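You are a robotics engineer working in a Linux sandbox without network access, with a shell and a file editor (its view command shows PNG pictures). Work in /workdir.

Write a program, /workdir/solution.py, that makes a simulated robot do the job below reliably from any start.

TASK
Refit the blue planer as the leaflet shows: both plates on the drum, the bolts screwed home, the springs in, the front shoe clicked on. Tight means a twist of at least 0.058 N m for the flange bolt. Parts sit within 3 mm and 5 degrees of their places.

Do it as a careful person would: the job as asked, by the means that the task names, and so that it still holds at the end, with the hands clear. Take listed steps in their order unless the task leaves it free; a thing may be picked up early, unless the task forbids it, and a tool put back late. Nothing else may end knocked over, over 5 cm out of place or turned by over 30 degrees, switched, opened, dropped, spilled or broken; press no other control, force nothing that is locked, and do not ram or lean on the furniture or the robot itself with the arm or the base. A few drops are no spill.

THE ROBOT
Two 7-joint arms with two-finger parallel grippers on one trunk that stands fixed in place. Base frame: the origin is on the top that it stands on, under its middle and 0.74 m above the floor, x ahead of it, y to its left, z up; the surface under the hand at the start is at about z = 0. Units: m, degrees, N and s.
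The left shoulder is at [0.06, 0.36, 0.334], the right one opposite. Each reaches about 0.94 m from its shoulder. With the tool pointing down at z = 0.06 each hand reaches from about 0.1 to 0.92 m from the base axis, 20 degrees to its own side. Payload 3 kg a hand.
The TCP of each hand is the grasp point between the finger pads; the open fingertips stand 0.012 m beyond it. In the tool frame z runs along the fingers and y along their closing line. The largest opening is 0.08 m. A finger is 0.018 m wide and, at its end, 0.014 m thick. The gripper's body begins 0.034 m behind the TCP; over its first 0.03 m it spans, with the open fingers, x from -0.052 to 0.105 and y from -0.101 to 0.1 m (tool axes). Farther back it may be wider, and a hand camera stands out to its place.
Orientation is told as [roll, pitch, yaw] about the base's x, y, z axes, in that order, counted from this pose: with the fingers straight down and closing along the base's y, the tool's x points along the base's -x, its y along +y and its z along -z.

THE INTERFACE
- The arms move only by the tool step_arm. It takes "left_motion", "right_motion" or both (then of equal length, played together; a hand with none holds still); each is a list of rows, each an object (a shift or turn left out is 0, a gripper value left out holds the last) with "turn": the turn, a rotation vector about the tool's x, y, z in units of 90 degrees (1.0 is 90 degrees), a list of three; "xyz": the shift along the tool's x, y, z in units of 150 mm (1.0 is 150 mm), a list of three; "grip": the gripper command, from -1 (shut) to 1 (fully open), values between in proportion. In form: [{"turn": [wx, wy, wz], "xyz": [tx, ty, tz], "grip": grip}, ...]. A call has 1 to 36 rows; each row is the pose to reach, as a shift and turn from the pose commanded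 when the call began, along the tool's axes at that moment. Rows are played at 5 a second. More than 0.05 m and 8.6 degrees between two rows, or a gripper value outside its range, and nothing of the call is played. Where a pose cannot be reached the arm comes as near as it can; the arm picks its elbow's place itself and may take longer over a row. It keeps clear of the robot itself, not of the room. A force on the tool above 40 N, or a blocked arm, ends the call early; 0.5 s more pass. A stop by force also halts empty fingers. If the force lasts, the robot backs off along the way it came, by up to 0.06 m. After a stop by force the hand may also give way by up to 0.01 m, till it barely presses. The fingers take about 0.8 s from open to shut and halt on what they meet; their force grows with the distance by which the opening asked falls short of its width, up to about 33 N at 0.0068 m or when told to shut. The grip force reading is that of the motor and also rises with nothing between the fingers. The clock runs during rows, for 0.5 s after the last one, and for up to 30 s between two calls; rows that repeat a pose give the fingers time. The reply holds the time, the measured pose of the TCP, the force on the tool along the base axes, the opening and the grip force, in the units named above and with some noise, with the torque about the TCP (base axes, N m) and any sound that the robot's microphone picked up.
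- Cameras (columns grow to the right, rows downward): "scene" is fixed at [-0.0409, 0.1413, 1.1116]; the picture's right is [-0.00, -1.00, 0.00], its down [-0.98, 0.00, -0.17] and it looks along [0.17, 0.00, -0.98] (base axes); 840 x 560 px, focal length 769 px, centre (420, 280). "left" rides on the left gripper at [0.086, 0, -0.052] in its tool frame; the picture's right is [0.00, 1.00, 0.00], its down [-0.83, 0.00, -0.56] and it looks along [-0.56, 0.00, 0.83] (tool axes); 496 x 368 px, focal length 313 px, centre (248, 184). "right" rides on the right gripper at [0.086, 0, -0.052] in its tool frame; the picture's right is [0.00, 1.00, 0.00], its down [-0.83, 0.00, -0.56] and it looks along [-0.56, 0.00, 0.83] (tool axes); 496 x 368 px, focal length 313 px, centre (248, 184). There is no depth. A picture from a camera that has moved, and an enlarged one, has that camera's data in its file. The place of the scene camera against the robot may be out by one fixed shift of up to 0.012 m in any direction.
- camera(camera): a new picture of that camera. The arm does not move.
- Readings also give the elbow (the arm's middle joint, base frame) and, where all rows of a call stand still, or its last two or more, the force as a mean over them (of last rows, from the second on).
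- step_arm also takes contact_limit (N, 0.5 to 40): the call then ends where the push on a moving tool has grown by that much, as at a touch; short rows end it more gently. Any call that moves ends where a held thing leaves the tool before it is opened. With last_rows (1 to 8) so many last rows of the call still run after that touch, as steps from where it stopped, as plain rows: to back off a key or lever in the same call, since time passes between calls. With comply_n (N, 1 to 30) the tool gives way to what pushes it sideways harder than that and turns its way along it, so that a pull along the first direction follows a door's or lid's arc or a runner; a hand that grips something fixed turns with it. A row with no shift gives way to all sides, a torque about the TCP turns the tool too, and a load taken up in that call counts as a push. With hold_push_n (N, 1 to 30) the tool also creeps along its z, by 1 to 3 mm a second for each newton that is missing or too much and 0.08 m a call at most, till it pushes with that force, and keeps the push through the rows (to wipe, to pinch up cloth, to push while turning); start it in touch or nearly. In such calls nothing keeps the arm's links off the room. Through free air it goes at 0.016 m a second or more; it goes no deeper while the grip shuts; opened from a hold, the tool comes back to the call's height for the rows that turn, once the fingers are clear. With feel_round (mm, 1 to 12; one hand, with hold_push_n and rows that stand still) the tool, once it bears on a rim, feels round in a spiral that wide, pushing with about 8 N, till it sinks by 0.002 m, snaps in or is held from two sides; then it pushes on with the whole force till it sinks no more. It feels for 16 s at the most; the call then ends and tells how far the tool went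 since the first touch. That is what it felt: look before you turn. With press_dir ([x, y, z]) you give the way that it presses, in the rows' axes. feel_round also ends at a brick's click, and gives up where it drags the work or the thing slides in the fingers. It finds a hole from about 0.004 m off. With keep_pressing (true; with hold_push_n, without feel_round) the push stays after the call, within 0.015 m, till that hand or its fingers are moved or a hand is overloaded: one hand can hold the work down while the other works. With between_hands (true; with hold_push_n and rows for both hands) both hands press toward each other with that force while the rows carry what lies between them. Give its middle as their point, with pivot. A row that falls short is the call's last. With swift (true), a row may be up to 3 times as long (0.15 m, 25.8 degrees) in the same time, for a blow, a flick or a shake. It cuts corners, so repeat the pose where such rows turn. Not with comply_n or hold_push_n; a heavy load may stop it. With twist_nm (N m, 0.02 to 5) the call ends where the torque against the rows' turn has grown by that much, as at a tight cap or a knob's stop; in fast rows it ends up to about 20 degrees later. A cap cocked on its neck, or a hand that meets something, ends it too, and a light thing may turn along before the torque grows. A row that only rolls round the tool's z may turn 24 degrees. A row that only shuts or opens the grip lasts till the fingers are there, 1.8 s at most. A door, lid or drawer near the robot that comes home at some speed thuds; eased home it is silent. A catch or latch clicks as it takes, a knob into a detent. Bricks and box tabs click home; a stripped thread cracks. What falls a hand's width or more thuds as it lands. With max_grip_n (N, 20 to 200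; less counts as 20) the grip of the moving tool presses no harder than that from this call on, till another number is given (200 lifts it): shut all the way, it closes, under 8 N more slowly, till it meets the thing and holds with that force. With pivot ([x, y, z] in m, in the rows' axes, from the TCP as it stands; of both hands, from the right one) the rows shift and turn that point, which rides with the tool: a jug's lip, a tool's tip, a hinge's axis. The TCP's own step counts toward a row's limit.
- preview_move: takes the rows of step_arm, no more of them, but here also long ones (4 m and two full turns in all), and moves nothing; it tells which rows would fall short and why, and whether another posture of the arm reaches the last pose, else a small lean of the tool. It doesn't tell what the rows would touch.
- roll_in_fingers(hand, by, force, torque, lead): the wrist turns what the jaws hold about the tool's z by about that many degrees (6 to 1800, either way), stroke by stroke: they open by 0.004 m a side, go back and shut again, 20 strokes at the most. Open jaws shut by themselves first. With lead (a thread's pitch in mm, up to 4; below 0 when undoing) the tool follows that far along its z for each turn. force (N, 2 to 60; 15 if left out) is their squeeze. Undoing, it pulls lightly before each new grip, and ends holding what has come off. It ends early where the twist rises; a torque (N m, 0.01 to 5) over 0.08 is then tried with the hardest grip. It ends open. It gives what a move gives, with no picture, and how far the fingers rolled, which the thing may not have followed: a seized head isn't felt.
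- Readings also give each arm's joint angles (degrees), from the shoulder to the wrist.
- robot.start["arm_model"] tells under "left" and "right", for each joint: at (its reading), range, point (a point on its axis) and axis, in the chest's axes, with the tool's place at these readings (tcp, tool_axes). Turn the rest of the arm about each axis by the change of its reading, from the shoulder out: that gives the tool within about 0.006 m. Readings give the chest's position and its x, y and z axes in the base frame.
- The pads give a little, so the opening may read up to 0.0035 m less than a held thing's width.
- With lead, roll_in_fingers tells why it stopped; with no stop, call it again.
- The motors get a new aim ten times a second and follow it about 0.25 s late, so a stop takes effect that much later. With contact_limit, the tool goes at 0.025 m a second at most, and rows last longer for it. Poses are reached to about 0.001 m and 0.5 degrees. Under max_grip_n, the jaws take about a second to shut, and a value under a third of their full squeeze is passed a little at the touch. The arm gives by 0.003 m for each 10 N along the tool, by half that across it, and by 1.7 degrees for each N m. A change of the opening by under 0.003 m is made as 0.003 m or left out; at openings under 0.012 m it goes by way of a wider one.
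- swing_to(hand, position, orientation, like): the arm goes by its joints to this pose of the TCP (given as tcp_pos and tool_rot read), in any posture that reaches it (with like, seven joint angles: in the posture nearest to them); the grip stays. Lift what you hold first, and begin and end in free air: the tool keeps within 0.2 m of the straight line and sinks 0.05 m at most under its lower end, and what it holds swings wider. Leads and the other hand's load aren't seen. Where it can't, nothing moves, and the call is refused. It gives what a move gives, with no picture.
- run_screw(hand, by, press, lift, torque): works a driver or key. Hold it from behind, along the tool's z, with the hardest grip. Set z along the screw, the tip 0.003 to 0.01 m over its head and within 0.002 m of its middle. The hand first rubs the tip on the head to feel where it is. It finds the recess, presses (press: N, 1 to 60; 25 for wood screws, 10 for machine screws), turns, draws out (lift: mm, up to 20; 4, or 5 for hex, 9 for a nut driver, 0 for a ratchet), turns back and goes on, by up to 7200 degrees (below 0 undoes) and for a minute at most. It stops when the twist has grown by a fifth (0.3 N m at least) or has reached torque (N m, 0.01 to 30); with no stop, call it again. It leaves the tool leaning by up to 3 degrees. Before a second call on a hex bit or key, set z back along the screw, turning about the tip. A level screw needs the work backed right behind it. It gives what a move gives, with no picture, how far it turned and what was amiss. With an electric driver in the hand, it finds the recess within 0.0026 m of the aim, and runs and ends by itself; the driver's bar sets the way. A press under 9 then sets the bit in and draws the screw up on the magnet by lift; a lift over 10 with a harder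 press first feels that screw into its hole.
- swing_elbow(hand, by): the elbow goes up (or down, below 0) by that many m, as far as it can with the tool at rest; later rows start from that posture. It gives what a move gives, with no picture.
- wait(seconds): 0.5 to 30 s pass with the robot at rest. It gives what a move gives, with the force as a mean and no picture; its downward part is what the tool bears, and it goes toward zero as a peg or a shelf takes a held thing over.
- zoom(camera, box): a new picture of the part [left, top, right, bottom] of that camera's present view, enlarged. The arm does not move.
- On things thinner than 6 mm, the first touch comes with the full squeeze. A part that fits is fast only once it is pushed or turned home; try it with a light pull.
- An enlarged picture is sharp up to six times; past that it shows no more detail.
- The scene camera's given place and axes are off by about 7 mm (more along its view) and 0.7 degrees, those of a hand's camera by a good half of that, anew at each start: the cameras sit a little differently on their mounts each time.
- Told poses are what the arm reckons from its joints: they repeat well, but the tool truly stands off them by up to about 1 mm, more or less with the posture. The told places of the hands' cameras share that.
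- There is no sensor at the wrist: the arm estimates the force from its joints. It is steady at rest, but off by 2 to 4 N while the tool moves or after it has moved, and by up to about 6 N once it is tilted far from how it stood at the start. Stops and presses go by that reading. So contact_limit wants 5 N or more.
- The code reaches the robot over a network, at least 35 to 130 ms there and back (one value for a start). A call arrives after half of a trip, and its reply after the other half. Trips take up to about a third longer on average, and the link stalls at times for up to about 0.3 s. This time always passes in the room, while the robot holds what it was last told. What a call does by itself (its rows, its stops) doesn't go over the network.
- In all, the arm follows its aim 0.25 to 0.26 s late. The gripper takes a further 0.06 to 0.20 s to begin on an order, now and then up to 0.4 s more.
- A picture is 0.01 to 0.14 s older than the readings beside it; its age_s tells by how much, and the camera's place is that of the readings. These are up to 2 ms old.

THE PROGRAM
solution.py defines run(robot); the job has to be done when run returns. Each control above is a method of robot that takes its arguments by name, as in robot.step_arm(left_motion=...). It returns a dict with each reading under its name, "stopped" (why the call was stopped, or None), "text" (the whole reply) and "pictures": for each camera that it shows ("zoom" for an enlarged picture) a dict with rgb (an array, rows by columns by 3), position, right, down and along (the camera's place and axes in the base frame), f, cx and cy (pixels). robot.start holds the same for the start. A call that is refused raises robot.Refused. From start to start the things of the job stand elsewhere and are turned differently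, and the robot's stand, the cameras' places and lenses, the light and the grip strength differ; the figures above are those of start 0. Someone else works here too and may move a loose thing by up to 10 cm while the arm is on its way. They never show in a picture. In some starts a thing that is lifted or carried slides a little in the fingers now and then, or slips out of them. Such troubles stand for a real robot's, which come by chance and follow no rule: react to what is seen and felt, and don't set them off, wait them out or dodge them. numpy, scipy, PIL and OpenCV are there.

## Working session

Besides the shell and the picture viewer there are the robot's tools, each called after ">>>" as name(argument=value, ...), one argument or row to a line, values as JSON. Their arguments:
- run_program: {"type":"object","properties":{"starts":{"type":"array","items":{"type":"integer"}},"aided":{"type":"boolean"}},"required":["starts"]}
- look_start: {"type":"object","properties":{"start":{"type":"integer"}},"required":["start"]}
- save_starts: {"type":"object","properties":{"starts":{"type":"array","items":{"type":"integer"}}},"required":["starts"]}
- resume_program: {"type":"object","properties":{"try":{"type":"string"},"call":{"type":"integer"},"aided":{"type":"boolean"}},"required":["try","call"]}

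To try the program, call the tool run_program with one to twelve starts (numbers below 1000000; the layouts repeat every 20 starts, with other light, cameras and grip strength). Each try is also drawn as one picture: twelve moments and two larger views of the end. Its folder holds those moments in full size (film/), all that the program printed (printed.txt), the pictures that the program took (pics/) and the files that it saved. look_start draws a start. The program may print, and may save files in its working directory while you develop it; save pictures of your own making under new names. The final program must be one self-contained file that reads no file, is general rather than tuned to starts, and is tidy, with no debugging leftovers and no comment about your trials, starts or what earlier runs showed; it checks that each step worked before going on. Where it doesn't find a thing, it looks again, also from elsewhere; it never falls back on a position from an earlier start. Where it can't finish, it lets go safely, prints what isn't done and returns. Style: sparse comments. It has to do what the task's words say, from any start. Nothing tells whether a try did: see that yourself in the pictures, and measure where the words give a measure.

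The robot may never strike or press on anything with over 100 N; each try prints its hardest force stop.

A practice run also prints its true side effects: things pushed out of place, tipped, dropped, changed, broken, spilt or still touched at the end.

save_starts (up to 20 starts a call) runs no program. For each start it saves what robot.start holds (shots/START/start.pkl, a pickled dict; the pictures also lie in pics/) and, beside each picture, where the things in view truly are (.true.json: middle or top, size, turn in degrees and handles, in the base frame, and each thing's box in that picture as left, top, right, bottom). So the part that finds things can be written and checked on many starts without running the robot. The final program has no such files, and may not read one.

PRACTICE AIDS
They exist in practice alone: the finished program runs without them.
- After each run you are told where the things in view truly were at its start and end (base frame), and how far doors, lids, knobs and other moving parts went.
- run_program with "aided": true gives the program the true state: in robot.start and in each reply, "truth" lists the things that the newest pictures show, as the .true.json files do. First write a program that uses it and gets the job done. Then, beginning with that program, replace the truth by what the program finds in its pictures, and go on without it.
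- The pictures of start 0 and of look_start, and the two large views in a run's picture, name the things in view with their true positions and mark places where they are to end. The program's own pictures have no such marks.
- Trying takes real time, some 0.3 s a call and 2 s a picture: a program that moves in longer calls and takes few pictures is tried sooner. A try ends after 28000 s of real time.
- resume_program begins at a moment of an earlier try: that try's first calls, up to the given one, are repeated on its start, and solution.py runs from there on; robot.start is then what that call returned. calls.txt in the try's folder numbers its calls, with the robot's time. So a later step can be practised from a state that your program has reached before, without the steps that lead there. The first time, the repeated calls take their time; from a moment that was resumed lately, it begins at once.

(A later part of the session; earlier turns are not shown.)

View /workdir/view/a.png

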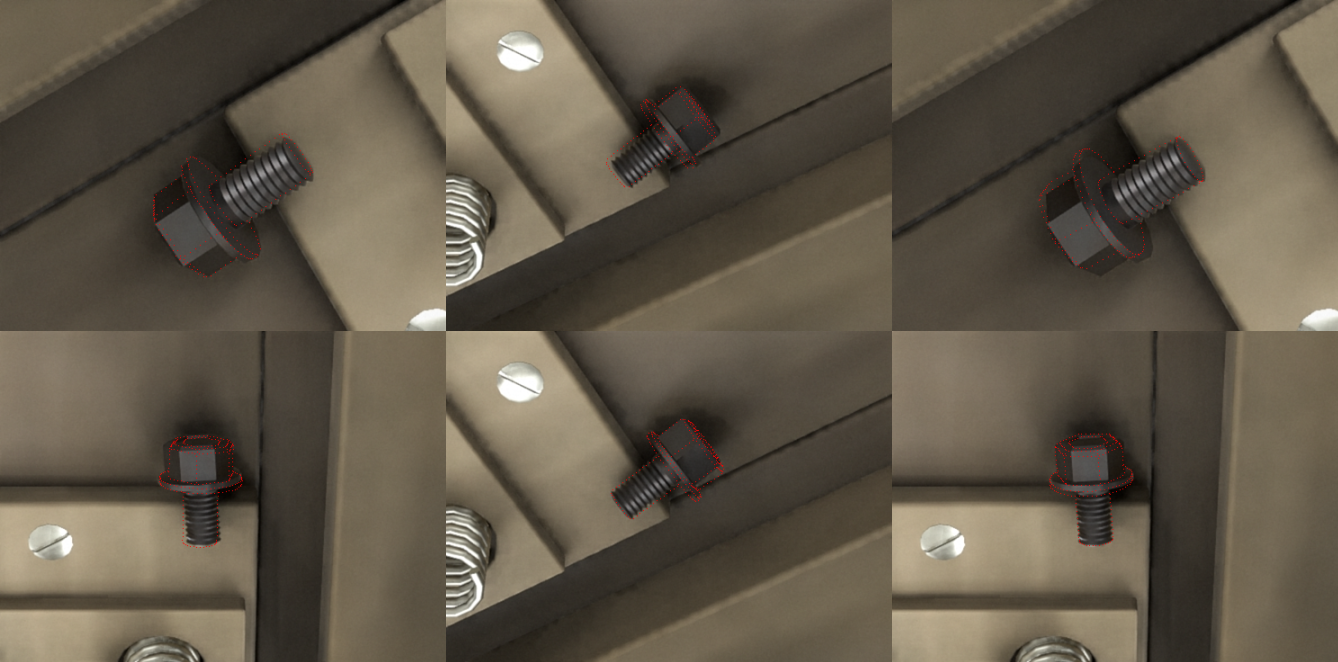

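```bash
cd /workdir && wc src/* && cat src/01_math* src/02_models* src/03_vision*
```

```text
  201   892  6864 src/01_math.py
  123   863  5947 src/02_models.py
  237  1577 11610 src/03_vision.py
   74   616  4135 src/04_kinematics.py
  134   703  6545 src/05_hand.py
   50   389  2853 src/06_calib.py
  173  1028  8730 src/07_room.py
  127   785  6381 src/08_search.py
  191  1155  9186 src/09_work.py
  125   819  6907 src/10_shift.py
  106   555  4609 src/11_fit.py
 1541  9382 73767 total
"""Refit the planer: two plates, three bolts, two springs and the front shoe.

Lengths are in mm, angles in degrees, poses are 4x4 matrices. The planer's frame has its origin
at the drum's middle hole, x along the row of holes and y toward the rear sole.
"""
import math
from contextlib import suppress
from functools import lru_cache
from itertools import islice, product

import cv2
import numpy as np
from scipy.optimize import least_squares
from scipy.spatial import ConvexHull
from scipy.spatial.transform import Rotation

UP = np.array([0.0, 0.0, 1.0])


class Trouble(Exception):
    """A step did not work."""


class NoWay(Trouble):
    """The arm cannot get to a pose."""


# ---------------------------------------------------------------- poses

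def twist(v):
    T = np.eye(4)
    T[:3, :3] = cv2.Rodrigues(np.radians(np.asarray(v[3:6], float)))[0]
    T[:3, 3] = v[:3]
    return T


def untwist(T):
    return np.r_[T[:3, 3], Rotation.from_matrix(T[:3, :3]).as_rotvec(degrees=True)]


def at(x=0.0, y=0.0, z=0.0):
    return twist([x, y, z, 0, 0, 0])


def rx(a):
    return twist([0, 0, 0, a, 0, 0])


def ry(a):
    return twist([0, 0, 0, 0, a, 0])


def rz(a):
    return twist([0, 0, 0, 0, 0, a])


def pose(axes, metres):
    T = at(*np.array(metres) * 1000)
    T[:3, :3] = Rotation.from_matrix(np.array(axes).T).as_matrix()
    return T


def inv(T):
    out = np.eye(4)
    out[:3, :3] = T[:3, :3].T
    out[:3, 3] = -T[:3, :3].T @ T[:3, 3]
    return out


def carry(T, points):
    return np.asarray(points, float) @ T[:3, :3].T + T[:3, 3]


def unit(v):
    return v / (np.linalg.norm(v, axis=-1, keepdims=True) + 1e-12)


def angle(a, b):
    return math.degrees(math.acos(np.clip(unit(a) @ unit(b), -1, 1)))


def heading(v):
    return math.degrees(math.atan2(v[1], v[0]))


def gap(A, B):
    v = untwist(inv(A) @ B)
    return np.linalg.norm(v[:3]), np.linalg.norm(v[3:])


def aligned(T, axis, direction):
    """T turned about its own origin by the least that lays one of its axes along a direction."""
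    normal = np.cross(T[:3, axis], direction)
    out = twist(np.r_[0, 0, 0, unit(normal) * angle(T[:3, axis], direction)]) @ T
    out[:3, 3] = T[:3, 3]
    return out


def polyline(start, vias, length, turn):
    """Poses from the start through the vias, in steps of at most this length and turn."""
    path = []
    for A, B in zip([start, *vias], vias):
        v = untwist(inv(A) @ B)
        count = math.ceil(max(np.linalg.norm(v[:3]) / length, np.linalg.norm(v[3:]) / turn, 1e-6))
        path += [A @ twist(v * (i + 1) / count) for i in range(count)]
    return path


def raised(T, height):
    return at(z=max(0.0, height - T[2, 3])) @ T


DOWN = ry(180)


# ---------------------------------------------------------------- shapes

def box(xs, ys, zs):
    return np.array(list(product(xs, ys, zs)), float)


def span(reach, step):
    return np.arange(-(reach // step), reach // step + 1) * step


def lathe(profile, x=0.0, y=0.0, sides=24):
    a = np.arange(sides) * 2 * np.pi / sides
    return np.vstack([np.c_[x + r * np.cos(a), y + r * np.sin(a), np.full(sides, z)] for r, z in profile])


def skin(solids, step):
    """Points about a step apart on the faces of convex solids."""
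    points = list(solids)
    for solid in solids:
        for a, b, c in solid[ConvexHull(solid).simplices]:
            count = math.ceil(2 * max(map(np.linalg.norm, (a - b, b - c, c - a))) / step)
            u, v = np.indices((count + 1, count + 1)).reshape(2, -1, 1) / count
            points.append((a + u * (b - a) + v * (c - a))[(u + v).ravel() < 1.001])
    points = np.vstack(points)
    return points[np.unique((points / step).round(), axis=0, return_index=True)[1]]


class Shape:
    """Convex solids, with rings and lines on their faces; hidden solids only block the view.

    With a wire's radius, the lines are bright wires that run inside the hidden solids.
    """

    def __init__(self, solids, rings=(), hidden=(), lines=(), step=1.5, wire=0.0):
        planes, rows, self.wire = [], [], wire
        for k, solid in enumerate([*solids, *hidden]):
            hull = ConvexHull(solid)
            planes.append(np.unique(hull.equations.round(5), axis=0))
            for i, j in product(range(len(hull.simplices) * (k < len(solids))), range(3)):
                n, m = hull.equations[i, :3], hull.equations[hull.neighbors[i, j], :3]
                if hull.neighbors[i, j] > i and n @ m < 0.9999:
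                    rows += self.samples(*solid[np.delete(hull.simplices[i], j)], n, m, step)
        for a, b, *normals in lines:
            rows += self.samples(np.array(a, float), np.array(b, float), normals[0], normals[-1], step)
        for x, y, z, r, side in rings:
            for a in np.linspace(0, 2 * np.pi, max(20, int(12 * r / step)), endpoint=False):
                c, s = math.cos(a), math.sin(a)
                rows.append([x + r * c, y + r * s, z, -s, c, 0, 0, 0, side, 0, 0, side])
        self.points, self.tangents, self.n, self.m = np.split(np.array(rows).reshape(-1, 12), 4, axis=1)
        self.corners = np.vstack([*solids, *hidden] or [self.points])
        self.planes = np.vstack(planes or [(0, 0, 0, 1)]).astype(np.float32)
        self.firsts = np.cumsum([0] + [len(p) for p in planes[:-1]])
        bend = (self.n * self.m).sum(1)
        self.sharp = (bend < 0.82) | (bend > 0.9999)

    @staticmethod
    def samples(a, b, n, m, step):
        count = max(1, round(np.linalg.norm(b - a) / step))
        return [np.r_[a + (b - a) * (i + 0.5) / count, unit(b - a), n, m] for i in range(count)]

    def heights(self, points):
        return self.planes[:, :3] @ points.T.astype(np.float32) + self.planes[:, 3:]

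    def distance(self, points):
        return np.maximum.reduceat(self.heights(points), self.firsts).min(0)

    def hides(self, points, eye, grow=-0.15):
        height = self.heights(points)
        rate = self.heights(eye[None]) - height
        t = (grow - height) / np.where(np.abs(rate) < 1e-6, 1e-6, rate)
        enter = np.maximum.reduceat(np.where(rate <= -1e-6, t, 0), self.firsts)
        leave = np.minimum.reduceat(np.where(rate > -1e-6, t, 1), self.firsts)
        return (enter.clip(0) < leave.clip(None, 1)).any(0)

    def outline(self, T, blockers=()):
        """Visible edge points of the shape at T; T and the blockers' poses are in the camera's frame."""
        eye = inv(T)[:3, 3]
        front = ((eye - self.points) * self.n).sum(1) > 0
        other = ((eye - self.points) * self.m).sum(1) > 0
        seen = np.flatnonzero((front != other) | (front & self.sharp))
        seen = seen[~self.hides(self.points[seen] + 1.3 * self.wire * unit(eye - self.points[seen]), eye)]
        for shape, B, grow in blockers:
            seen = seen[~shape.hides(carry(inv(B) @ T, self.points[seen]), inv(B)[:3, 3], grow)]
        return seen


# ---------------------------------------------------------------- what the things look like

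BENCH = -152.0
HOLES = (-27.0, 0.0, 27.0)
POCKETS = ((-22.0, -56.0), (22.0, -56.0))
FRONT, SOLE = -4.7, 13.3

PLANER = Shape(
    [box((-38.9, 38.9), (-84.8, -28.0), (-16, FRONT)), box((-12.2, 12.2), (-27.8, -21.7), (-12, -3.1)),
     box((-40.5, 40.5), (25.9, 191.7), (5.7, SOLE))],
    [(x, 0, 0, 2.65, 1) for x in HOLES] + [(x, y, FRONT, 7.9, 1) for x, y in POCKETS]
    + [(x, y, SOLE, 6.0, 1) for x in (-22.5, 22.5) for y in (46.1, 161.3)],
    [box((-40, 40), (-20, 20), (-30, 0)), box((-50, -41), (-27, 130), (-60, 4)),
     box((41, 50), (-27, 40), (-60, 4))], step=2.5)


def finger_solids(side):
    tip = [(s * x, y, z) for x, z in ((8.8, -5.85), (8.8, 7), (7.4, 10.5), (3.8, 12))
           for y in (0, 14.4) for s in (-1, 1)]
< truncated lines 270-300 >
...name, self.shape, self.symmetry, self.height, self.width = name, shape, symmetry, height, width
        self.depth, self.grain, self.least, self.tray = depth, grain, least, np.array([-133, tray, -140])
        self.middle, self.round = np.array([0, 0, -height / 2]), symmetry < 90
        self.radius = np.linalg.norm(shape.corners, axis=1).max()
        self.rests = [R @ at(*-self.middle) for R in rests]


def turned(R, stop, step):
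    return [rz(a) @ R for a in np.arange(0, stop, step)]


def plate(name, width, height):
    holes = [(x, 0, 3.46) for x in HOLES] + [(x, 7, 2.25) for x in (-13.5, 13.5)]
    shape = Shape([box((-39.55, 39.55), (-width / 2, width / 2), (-height, 0))], [(x, y, 0, r, 1) for x, y, r in holes])
    return Kind(name, shape, 360, height, width, height + 2, 2.5, 0.7, turned(np.eye(4), 360, 5), 185)


def bolt():
    recess = lathe([(3.4, 0)], sides=6)
    shape = Shape([lathe([(5.03, 0), (5.82, -0.62), (5.82, -5.8)], sides=6), lathe([(7, -6.15), (7, -7.03)], sides=20),
                   lathe([(2.95, -7.03), (2.95, -17.6)], sides=16)],
                  lines=[(a, b, UP) for a, b in zip(recess, np.roll(recess, 1, 0))], step=0.7)
    rests = turned(np.eye(4), 60, 10) + turned(ry(180), 60, 15) + turned(ry(102), 360, 12) + turned(ry(70), 360, 12)
    return Kind('bolt', shape, 60, 17.6, 10, 4.7, 1.3, 0.52, rests, 185)


def spring():
    a = np.radians(np.arange(61) * 30)
    wire = np.c_[6.1 * np.cos(a), -6.1 * np.sin(a), -0.9 - 3.04 * a / 2 / np.pi]
    rods = [np.vstack([carry(aligned(at(*p), 2, b - a), lathe([(0.9, 0)], sides=6)) for p in (a, b)])
            for a, b in zip(wire, wire[1:])]
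    shape = Shape([], hidden=rods, lines=[(a, b, UP, -UP) for a, b in zip(wire, wire[1:])], step=1.1, wire=0.9)
    rests = turned(np.eye(4), 360, 60) + turned(ry(90), 180, 9)
    return Kind('spring', shape, 15, 17, 14, 7, 1.0, 0.36, rests, -55)


def shoe():
    shape = Shape([box((-40.45, 40.45), (-29, 29), (-8.3, 0))]
                  + [lathe([(4, -8.3), (4, -29.3), (1.8, -33)], x, sides=12) for x in (-22, 22)],
                  lines=[((x, -29, 0), (x, 29, 0), UP) for x in (-2.2, 2.2)], step=2)
    rests = turned(np.eye(4), 180, 7.5) + turned(rx(46), 360, 7.5) + turned(rx(180), 180, 7.5)
    return Kind('front shoe', shape, 180, 33, 58, 6, 4.0, 0.5, rests, -55)


SETTING, CLAMP = plate('setting plate', 24.1, 2.3), plate('clamp plate', 27.1, 3.5)
PLATES = SETTING, CLAMP
BOLT, SPRING, SHOE = bolt(), spring(), shoe()
STACK = SETTING.height + CLAMP.height
BOLT_HOME, BOLT_TRAVEL = STACK + 7.03, 4.9
SEATS = ([(SETTING, at(z=SETTING.height)), (CLAMP, at(z=STACK))] + [(BOLT, at(x, 0, BOLT_HOME)) for x in (-27, 27, 0)]
         + [(SPRING, at(x, y, 3.5)) for x, y in POCKETS] + [(SHOE, at(0, -56, 13.5))])


class Thing:
    """A part at a pose; one that is only thought of names the real one."""

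    def __init__(self, kind, pose, views=(), real=None):
        self.kind, self.pose, self.views, self.real, self.seated = kind, pose, list(views), real or self, False

    @property
    def middle(self):
        return carry(self.pose, self.kind.middle)

    @property
    def corners(self):
        return carry(self.pose, self.kind.shape.corners)

    @property
    def tilt(self):
        return angle(self.pose[:3, 2], UP)

    @property
    def lying(self):
        return self.kind.round and self.tilt > 40
# ---------------------------------------------------------------- model fitting

class View:
    """A hand camera's picture, with the camera's told pose and the opening at that moment."""

    def __init__(self, picture, hand, told, opening):
        self.rgb, self.hand, self.told, self.opening = picture['rgb'], hand, told, opening
        self.f = float(picture['f'])
        self.centre = np.array([picture['cx'], picture['cy']], float) - 0.5
        self.size = np.array(self.rgb.shape[1::-1])
        self.tone = np.log(self.rgb.astype(np.float32) + 20)

    @property
    def tool(self):
        return self.told @ inv(self.hand.told_mount)

    @property
    def camera(self):
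        return self.tool @ self.hand.mount

    def project(self, points):
        return self.centre + self.f * points[..., :2] / points[..., 2:].clip(1)

    def pixels(self, points):
        return self.project(carry(inv(self.camera), points))

    def inside(self, uv, margin=3):
        return ((uv > margin) & (uv < self.size - 1 - margin)).all(-1)

    def on_level(self, uv, z):
        ray = self.camera[:3, :3] @ np.r_[(uv - self.centre) / self.f, 1]
        return self.camera[:3, 3] + ray * (z - self.camera[2, 3]) / ray[2]

    @lru_cache(12)
    def tensor(self, blur):
        soft = cv2.GaussianBlur(self.tone, (0, 0), blur)
        gx, gy = (cv2.Sobel(soft, cv2.CV_32F, i, 1 - i, scale=blur / 4) for i in (1, 0))
        return np.dstack([(gx * gx).sum(2), (gx * gy).sum(2), (gy * gy).sum(2)])

    @lru_cache(20)
    def field(self, blur):
        """Edge directions as doubled angles, of length near 1 on a clear edge."""
        J = self.tensor(blur)
        F = (J[..., 0] - J[..., 2]) + 2j * J[..., 1]
        F = F / (np.abs(F) + 0.08 ** 2)
        F[[0, -1]] = F[:, [0, -1]] = 0
        return F.astype(np.complex64)

    @lru_cache(6)
    def ridges(self, blur):
        return Ridges(self, blur)

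    def suited(self, shape, point):
        """The view in which this shape shows best when it is at that point."""
        if not shape.wire:
            return self
        blur = round(0.45 * shape.wire * self.f / carry(inv(self.camera), point)[2] * 2) / 2
        return self.ridges(max(blur, 0.8))

    def sample(self, image, uv):
        u, v = np.moveaxis((uv + 0.5).clip(0, self.size - 1).astype(int), -1, 0)
        return image[v, u]

    def agreement(self, shape, T, shifts, blockers, grain, most=120):
        """How well the outline lies on edges, to within grain mm, for each shift of T in the camera's frame."""
        seen, _, normal, depth = self.edges(shape, T, blockers, framed=False)
        if len(seen) < 6:
            return np.zeros(len(shifts))
        pick = np.linspace(0, len(seen) - 1, min(most, len(seen))).astype(int)
        blur = 0.9 * 1.5 ** max(0, round(math.log(0.5 * grain * self.f / np.median(depth) / 0.9, 1.5)))
        uv = self.project((carry(T, shape.points[seen[pick]]) + shifts[:, None]).astype(np.float32))
        wanted = (normal[pick, 0] - 1j * normal[pick, 1]) ** 2
        return (self.sample(self.field(blur), uv) @ wanted).real / len(pick)

    def slide(self, shape, T, blockers, reach):
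        """The shift across the line of sight, of up to reach mm, that best lays the outline on edges."""
        steps = np.linspace(-reach, reach, 25)
        shifts = box(steps, steps, (0,))
        return shifts[self.agreement(shape, T, shifts, blockers, reach / 12, 240).argmax()]

    def fingers(self, grow=0.6):
        T = inv(self.hand.mount)
        return [(FINGERS[s], T @ at(y=s * self.opening / 2), grow) for s in (-1, 1)]

    def strength(self, uv, normal, offsets, blur):
        """How strongly the picture changes across, and not along, each edge at these offsets."""
        grid = (uv[:, None] + offsets[None, :, None] * normal[:, None]).astype(np.float32)
        J = cv2.remap(self.tensor(blur), grid[..., 0], grid[..., 1], cv2.INTER_LINEAR)
        c, s = normal[:, :1], normal[:, 1:]
        across = c * c * J[..., 0] + 2 * c * s * J[..., 1] + s * s * J[..., 2]
        return np.sqrt((across - 2.5 * (J[..., 0] + J[..., 2] - across)).clip(0))

    def edges(self, shape, T, blockers, framed=True):
        seen = shape.outline(T, blockers)
        points = carry(T, shape.points[seen])
        uv = self.project(points)
        along = self.project(points + 0.1 * shape.tangents[seen] @ T[:3, :3].T) - uv
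        keep = (self.inside(uv) | (not framed)) & (points[:, 2] > 20)
        keep &= np.linalg.norm(along, axis=1) > 0.025 * self.f / points[:, 2].clip(1)
        return seen[keep], uv[keep], unit(along[keep])[:, ::-1] * [1, -1], points[keep, 2]

    def match(self, shape, T, blockers, within):
        """For each visible model point the likeliest edge within so many mm."""
        seen, uv, normal, depth = self.edges(shape, T, blockers)
        if len(seen) < 6:
            return None
        reach = max(2.0, within * self.f / np.median(depth))
        step = max(0.5, reach / 24)
        offsets = np.arange(-math.ceil(reach / step) - 1, math.ceil(reach / step) + 2) * step
        g = self.strength(uv, normal, offsets, 0.9 if reach < 12 else 1.6)
        mid = g[:, 1:-1]
        worth = mid ** 2 / (mid ** 2 + 0.08 ** 2) * (mid >= g[:, :-2]) * (mid > g[:, 2:])
        best = (worth * np.exp(-1.2 * (offsets[1:-1] / reach) ** 2)).argmax(1)
        row = np.arange(len(best))
        a, b, c = g[row, best], g[row, best + 1], g[row, best + 2]
        shift = offsets[best + 1] + step * (0.5 * (a - c) / np.minimum(a - 2 * b + c, -1e-9)).clip(-1, 1)
        return shape.points[seen], uv + shift[:, None] * normal, normal, worth[row, best], reach

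    def support(self, shape, T, blockers=(), slack=1.2):
        """The share of the visible outline that lies on an edge."""
        seen, uv, normal, _ = self.edges(shape, T, blockers)
        if len(seen) < 6:
            return 0.0
        g = self.strength(uv, normal, np.linspace(-slack, slack, 5), 0.9).max(1)
        return float((g ** 2 / (g ** 2 + 0.08 ** 2)).sum() / max(len(seen), 0.4 * len(shape.outline(T))))


class Ridges(View):
    """The same picture, with thin bright lines in the place of edges."""

    def __init__(self, view, blur):
        vars(self).update(vars(view))
        soft = cv2.GaussianBlur(view.tone.mean(2), (0, 0), blur)
        xx, xy, yy = (-cv2.Sobel(soft, cv2.CV_32F, i, 2 - i, scale=blur ** 2 / 4) for i in (2, 1, 0))
        spread = np.hypot(xx - yy, 2 * xy) + 1e-9
        power = (xx + yy + spread).clip(0) ** 2 / spread / 12
        self.lines = np.dstack([spread + xx - yy, 2 * xy, spread - xx + yy]) * power[..., None]

    @lru_cache(8)
    def tensor(self, blur):
        return cv2.GaussianBlur(self.lines, (0, 0), blur)


def refine(terms, sigma, stages, x=None):
    """Fit parameters to edges. A term is (view, shape, parameters -> pose in the camera, blockers)."""
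    sigma = np.asarray(sigma, float)
    x = np.zeros(len(sigma)) if x is None else np.array(x, float)
    for within in stages:
        found = [(view, place, view.match(shape, place(x), blockers, within))
                 for view, shape, place, blockers in terms]
        found = [f for f in found if f[2] is not None]

        def misses(x):
            return [((view.project(carry(place(x), m[0])) - m[1]) * m[2]).sum(1) for view, place, m in found]

        for _ in range(3 if found else 0):
            now = misses(x)
            weight = np.concatenate([m[3] / (1 + (r / max(0.6, m[4] / 5)) ** 2) / max(1.0, m[4] / 4) ** 2
                                     * min(1.0, 120 / len(r)) for r, (_, _, m) in zip(now, found)])
            now = np.concatenate(now)
            J = np.array([np.concatenate(misses(x + d)) - now for d in np.eye(len(x)) * 1e-3]).T * 1e3
            x -= np.linalg.solve(J.T @ (J * weight[:, None]) + np.diag(sigma ** -2.0),
                                 J.T @ (weight * now) + x / sigma ** 2)
    return x


def blockers_in(view, others):
    return view.fingers() + [(shape, inv(view.camera) @ T, grow) for shape, T, grow in others]


def fit(shape, T, views, sigma, stages, others=(), slide=0.0):
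    """The pose near T whose edges agree best with the views, and how well they do; the first view counts most."""
    terms, x, middle = [], np.zeros(4 + 2 * len(views)), carry(T, shape.corners.mean(0))
    for k, view in enumerate(views):
        view, seen = view.suited(shape, middle), inv(view.camera) @ T
        blockers = blockers_in(view, others)
        shift = view.slide(shape, seen, blockers, slide) if slide else np.zeros(3)
        if k:
            x[4 + 2 * k:6 + 2 * k] = shift[:2] - view.camera[:3, :2].T @ T[:3, :3] @ x[:3]
        else:
            x[:3] = seen[:3, :3].T @ shift

        def place(x, k=k, seen=seen):
            return at(*x[4 + 2 * k:6 + 2 * k] if k else ()) @ seen @ twist(x)
        terms.append((view, shape, place, blockers))
    x = refine(terms, list(sigma) + [0.15] * (2 * len(views) - 2), stages, x)
    return T @ twist(x), float(np.mean([v.support(shape, place(x), b) for v, _, place, b in terms]))


def polish(kind, T, views, others):
    """A part's pose from a guess that is good to about its grain, and the fit as a share of a passable one."""
    g = kind.grain
    T, worth = fit(kind.shape, T, views, [g, g, g, 2, 2, 3], (0.7 * g, 0.4 * g, 0.25 * g), others, g)
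    T, worth = fit(kind.shape, T, views, [g, g, g, 2, 2, 3], (0.25 * g, 0.15 * g), others, 0.7 * g)
    return T, worth / kind.least


def best_of(kind, views, poses, shifts, others):
    """The best pose of a part among these poses, each tried at these shifts."""
    suited, found = [view.suited(kind.shape, poses[0][:3, 3]) for view in views], []
    for T in poses:
        worth = sum(v.agreement(kind.shape, inv(v.camera) @ T, shifts @ v.camera[:3, :3], v.fingers(), kind.grain, 90)
                    for v in suited)
        found.append((worth.max(), at(*shifts[worth.argmax()]) @ T))
    found.sort(key=lambda f: -f[0])
    return max((polish(kind, T, views, others) for _, T in found[:5]), key=lambda f: f[1])


def cover(view, points, grow):
    """A mask of the points' hull, grown by so many mm."""
    mask = np.zeros(view.rgb.shape[:2], np.uint8)
    hull = cv2.convexHull(view.pixels(points).clip(-9000, 9000).astype(np.int32))
    cv2.fillConvexPoly(mask, hull, 1)
    cv2.polylines(mask, [hull], True, 1, 1 + round(2 * grow * view.f / (view.camera[2, 3] - points[:, 2].mean())))
    return mask > 0


def unlike_wood(view):
    """Where a picture of the bench is greyer or yellower than its wood."""
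    free = ~np.any([cover(view, box(b[:2], b[2:4], (-100, b[4])), 4) for b in FIXTURES if b[4] > -100], axis=0)
    soft = np.log(cv2.GaussianBlur(view.rgb.astype(np.float32), (0, 0), 1.2) + 3)
    warmth = soft[..., 0] - soft[..., 2]
    warmth -= np.median(warmth[free]) if free.any() else 0
    level = cv2.medianBlur((100 + 1000 * warmth.clip(-0.06, 0.08)).astype(np.uint8), 51) / 1000 - 0.1
    return free & ((warmth < level - 0.1) | (warmth > 0.32))


def patches(view, mask):
    """Middle, length and outline of each patch that is large enough for a part, the largest first."""
    found = []
    for outline in cv2.findContours(mask.astype(np.uint8), cv2.RETR_EXTERNAL, cv2.CHAIN_APPROX_SIMPLE)[0]:
        outline = cv2.convexHull(outline)[:, 0]
        points = np.array([view.on_level(uv, -135)[:2] for uv in outline], np.float32)
        middle, sides, _ = cv2.minAreaRect(points)
        if max(sides) > 10.5 and min(sides) > 6:
            found.append((np.r_[middle, -135], max(sides), outline))
    return sorted(found, key=lambda f: -f[1])
```

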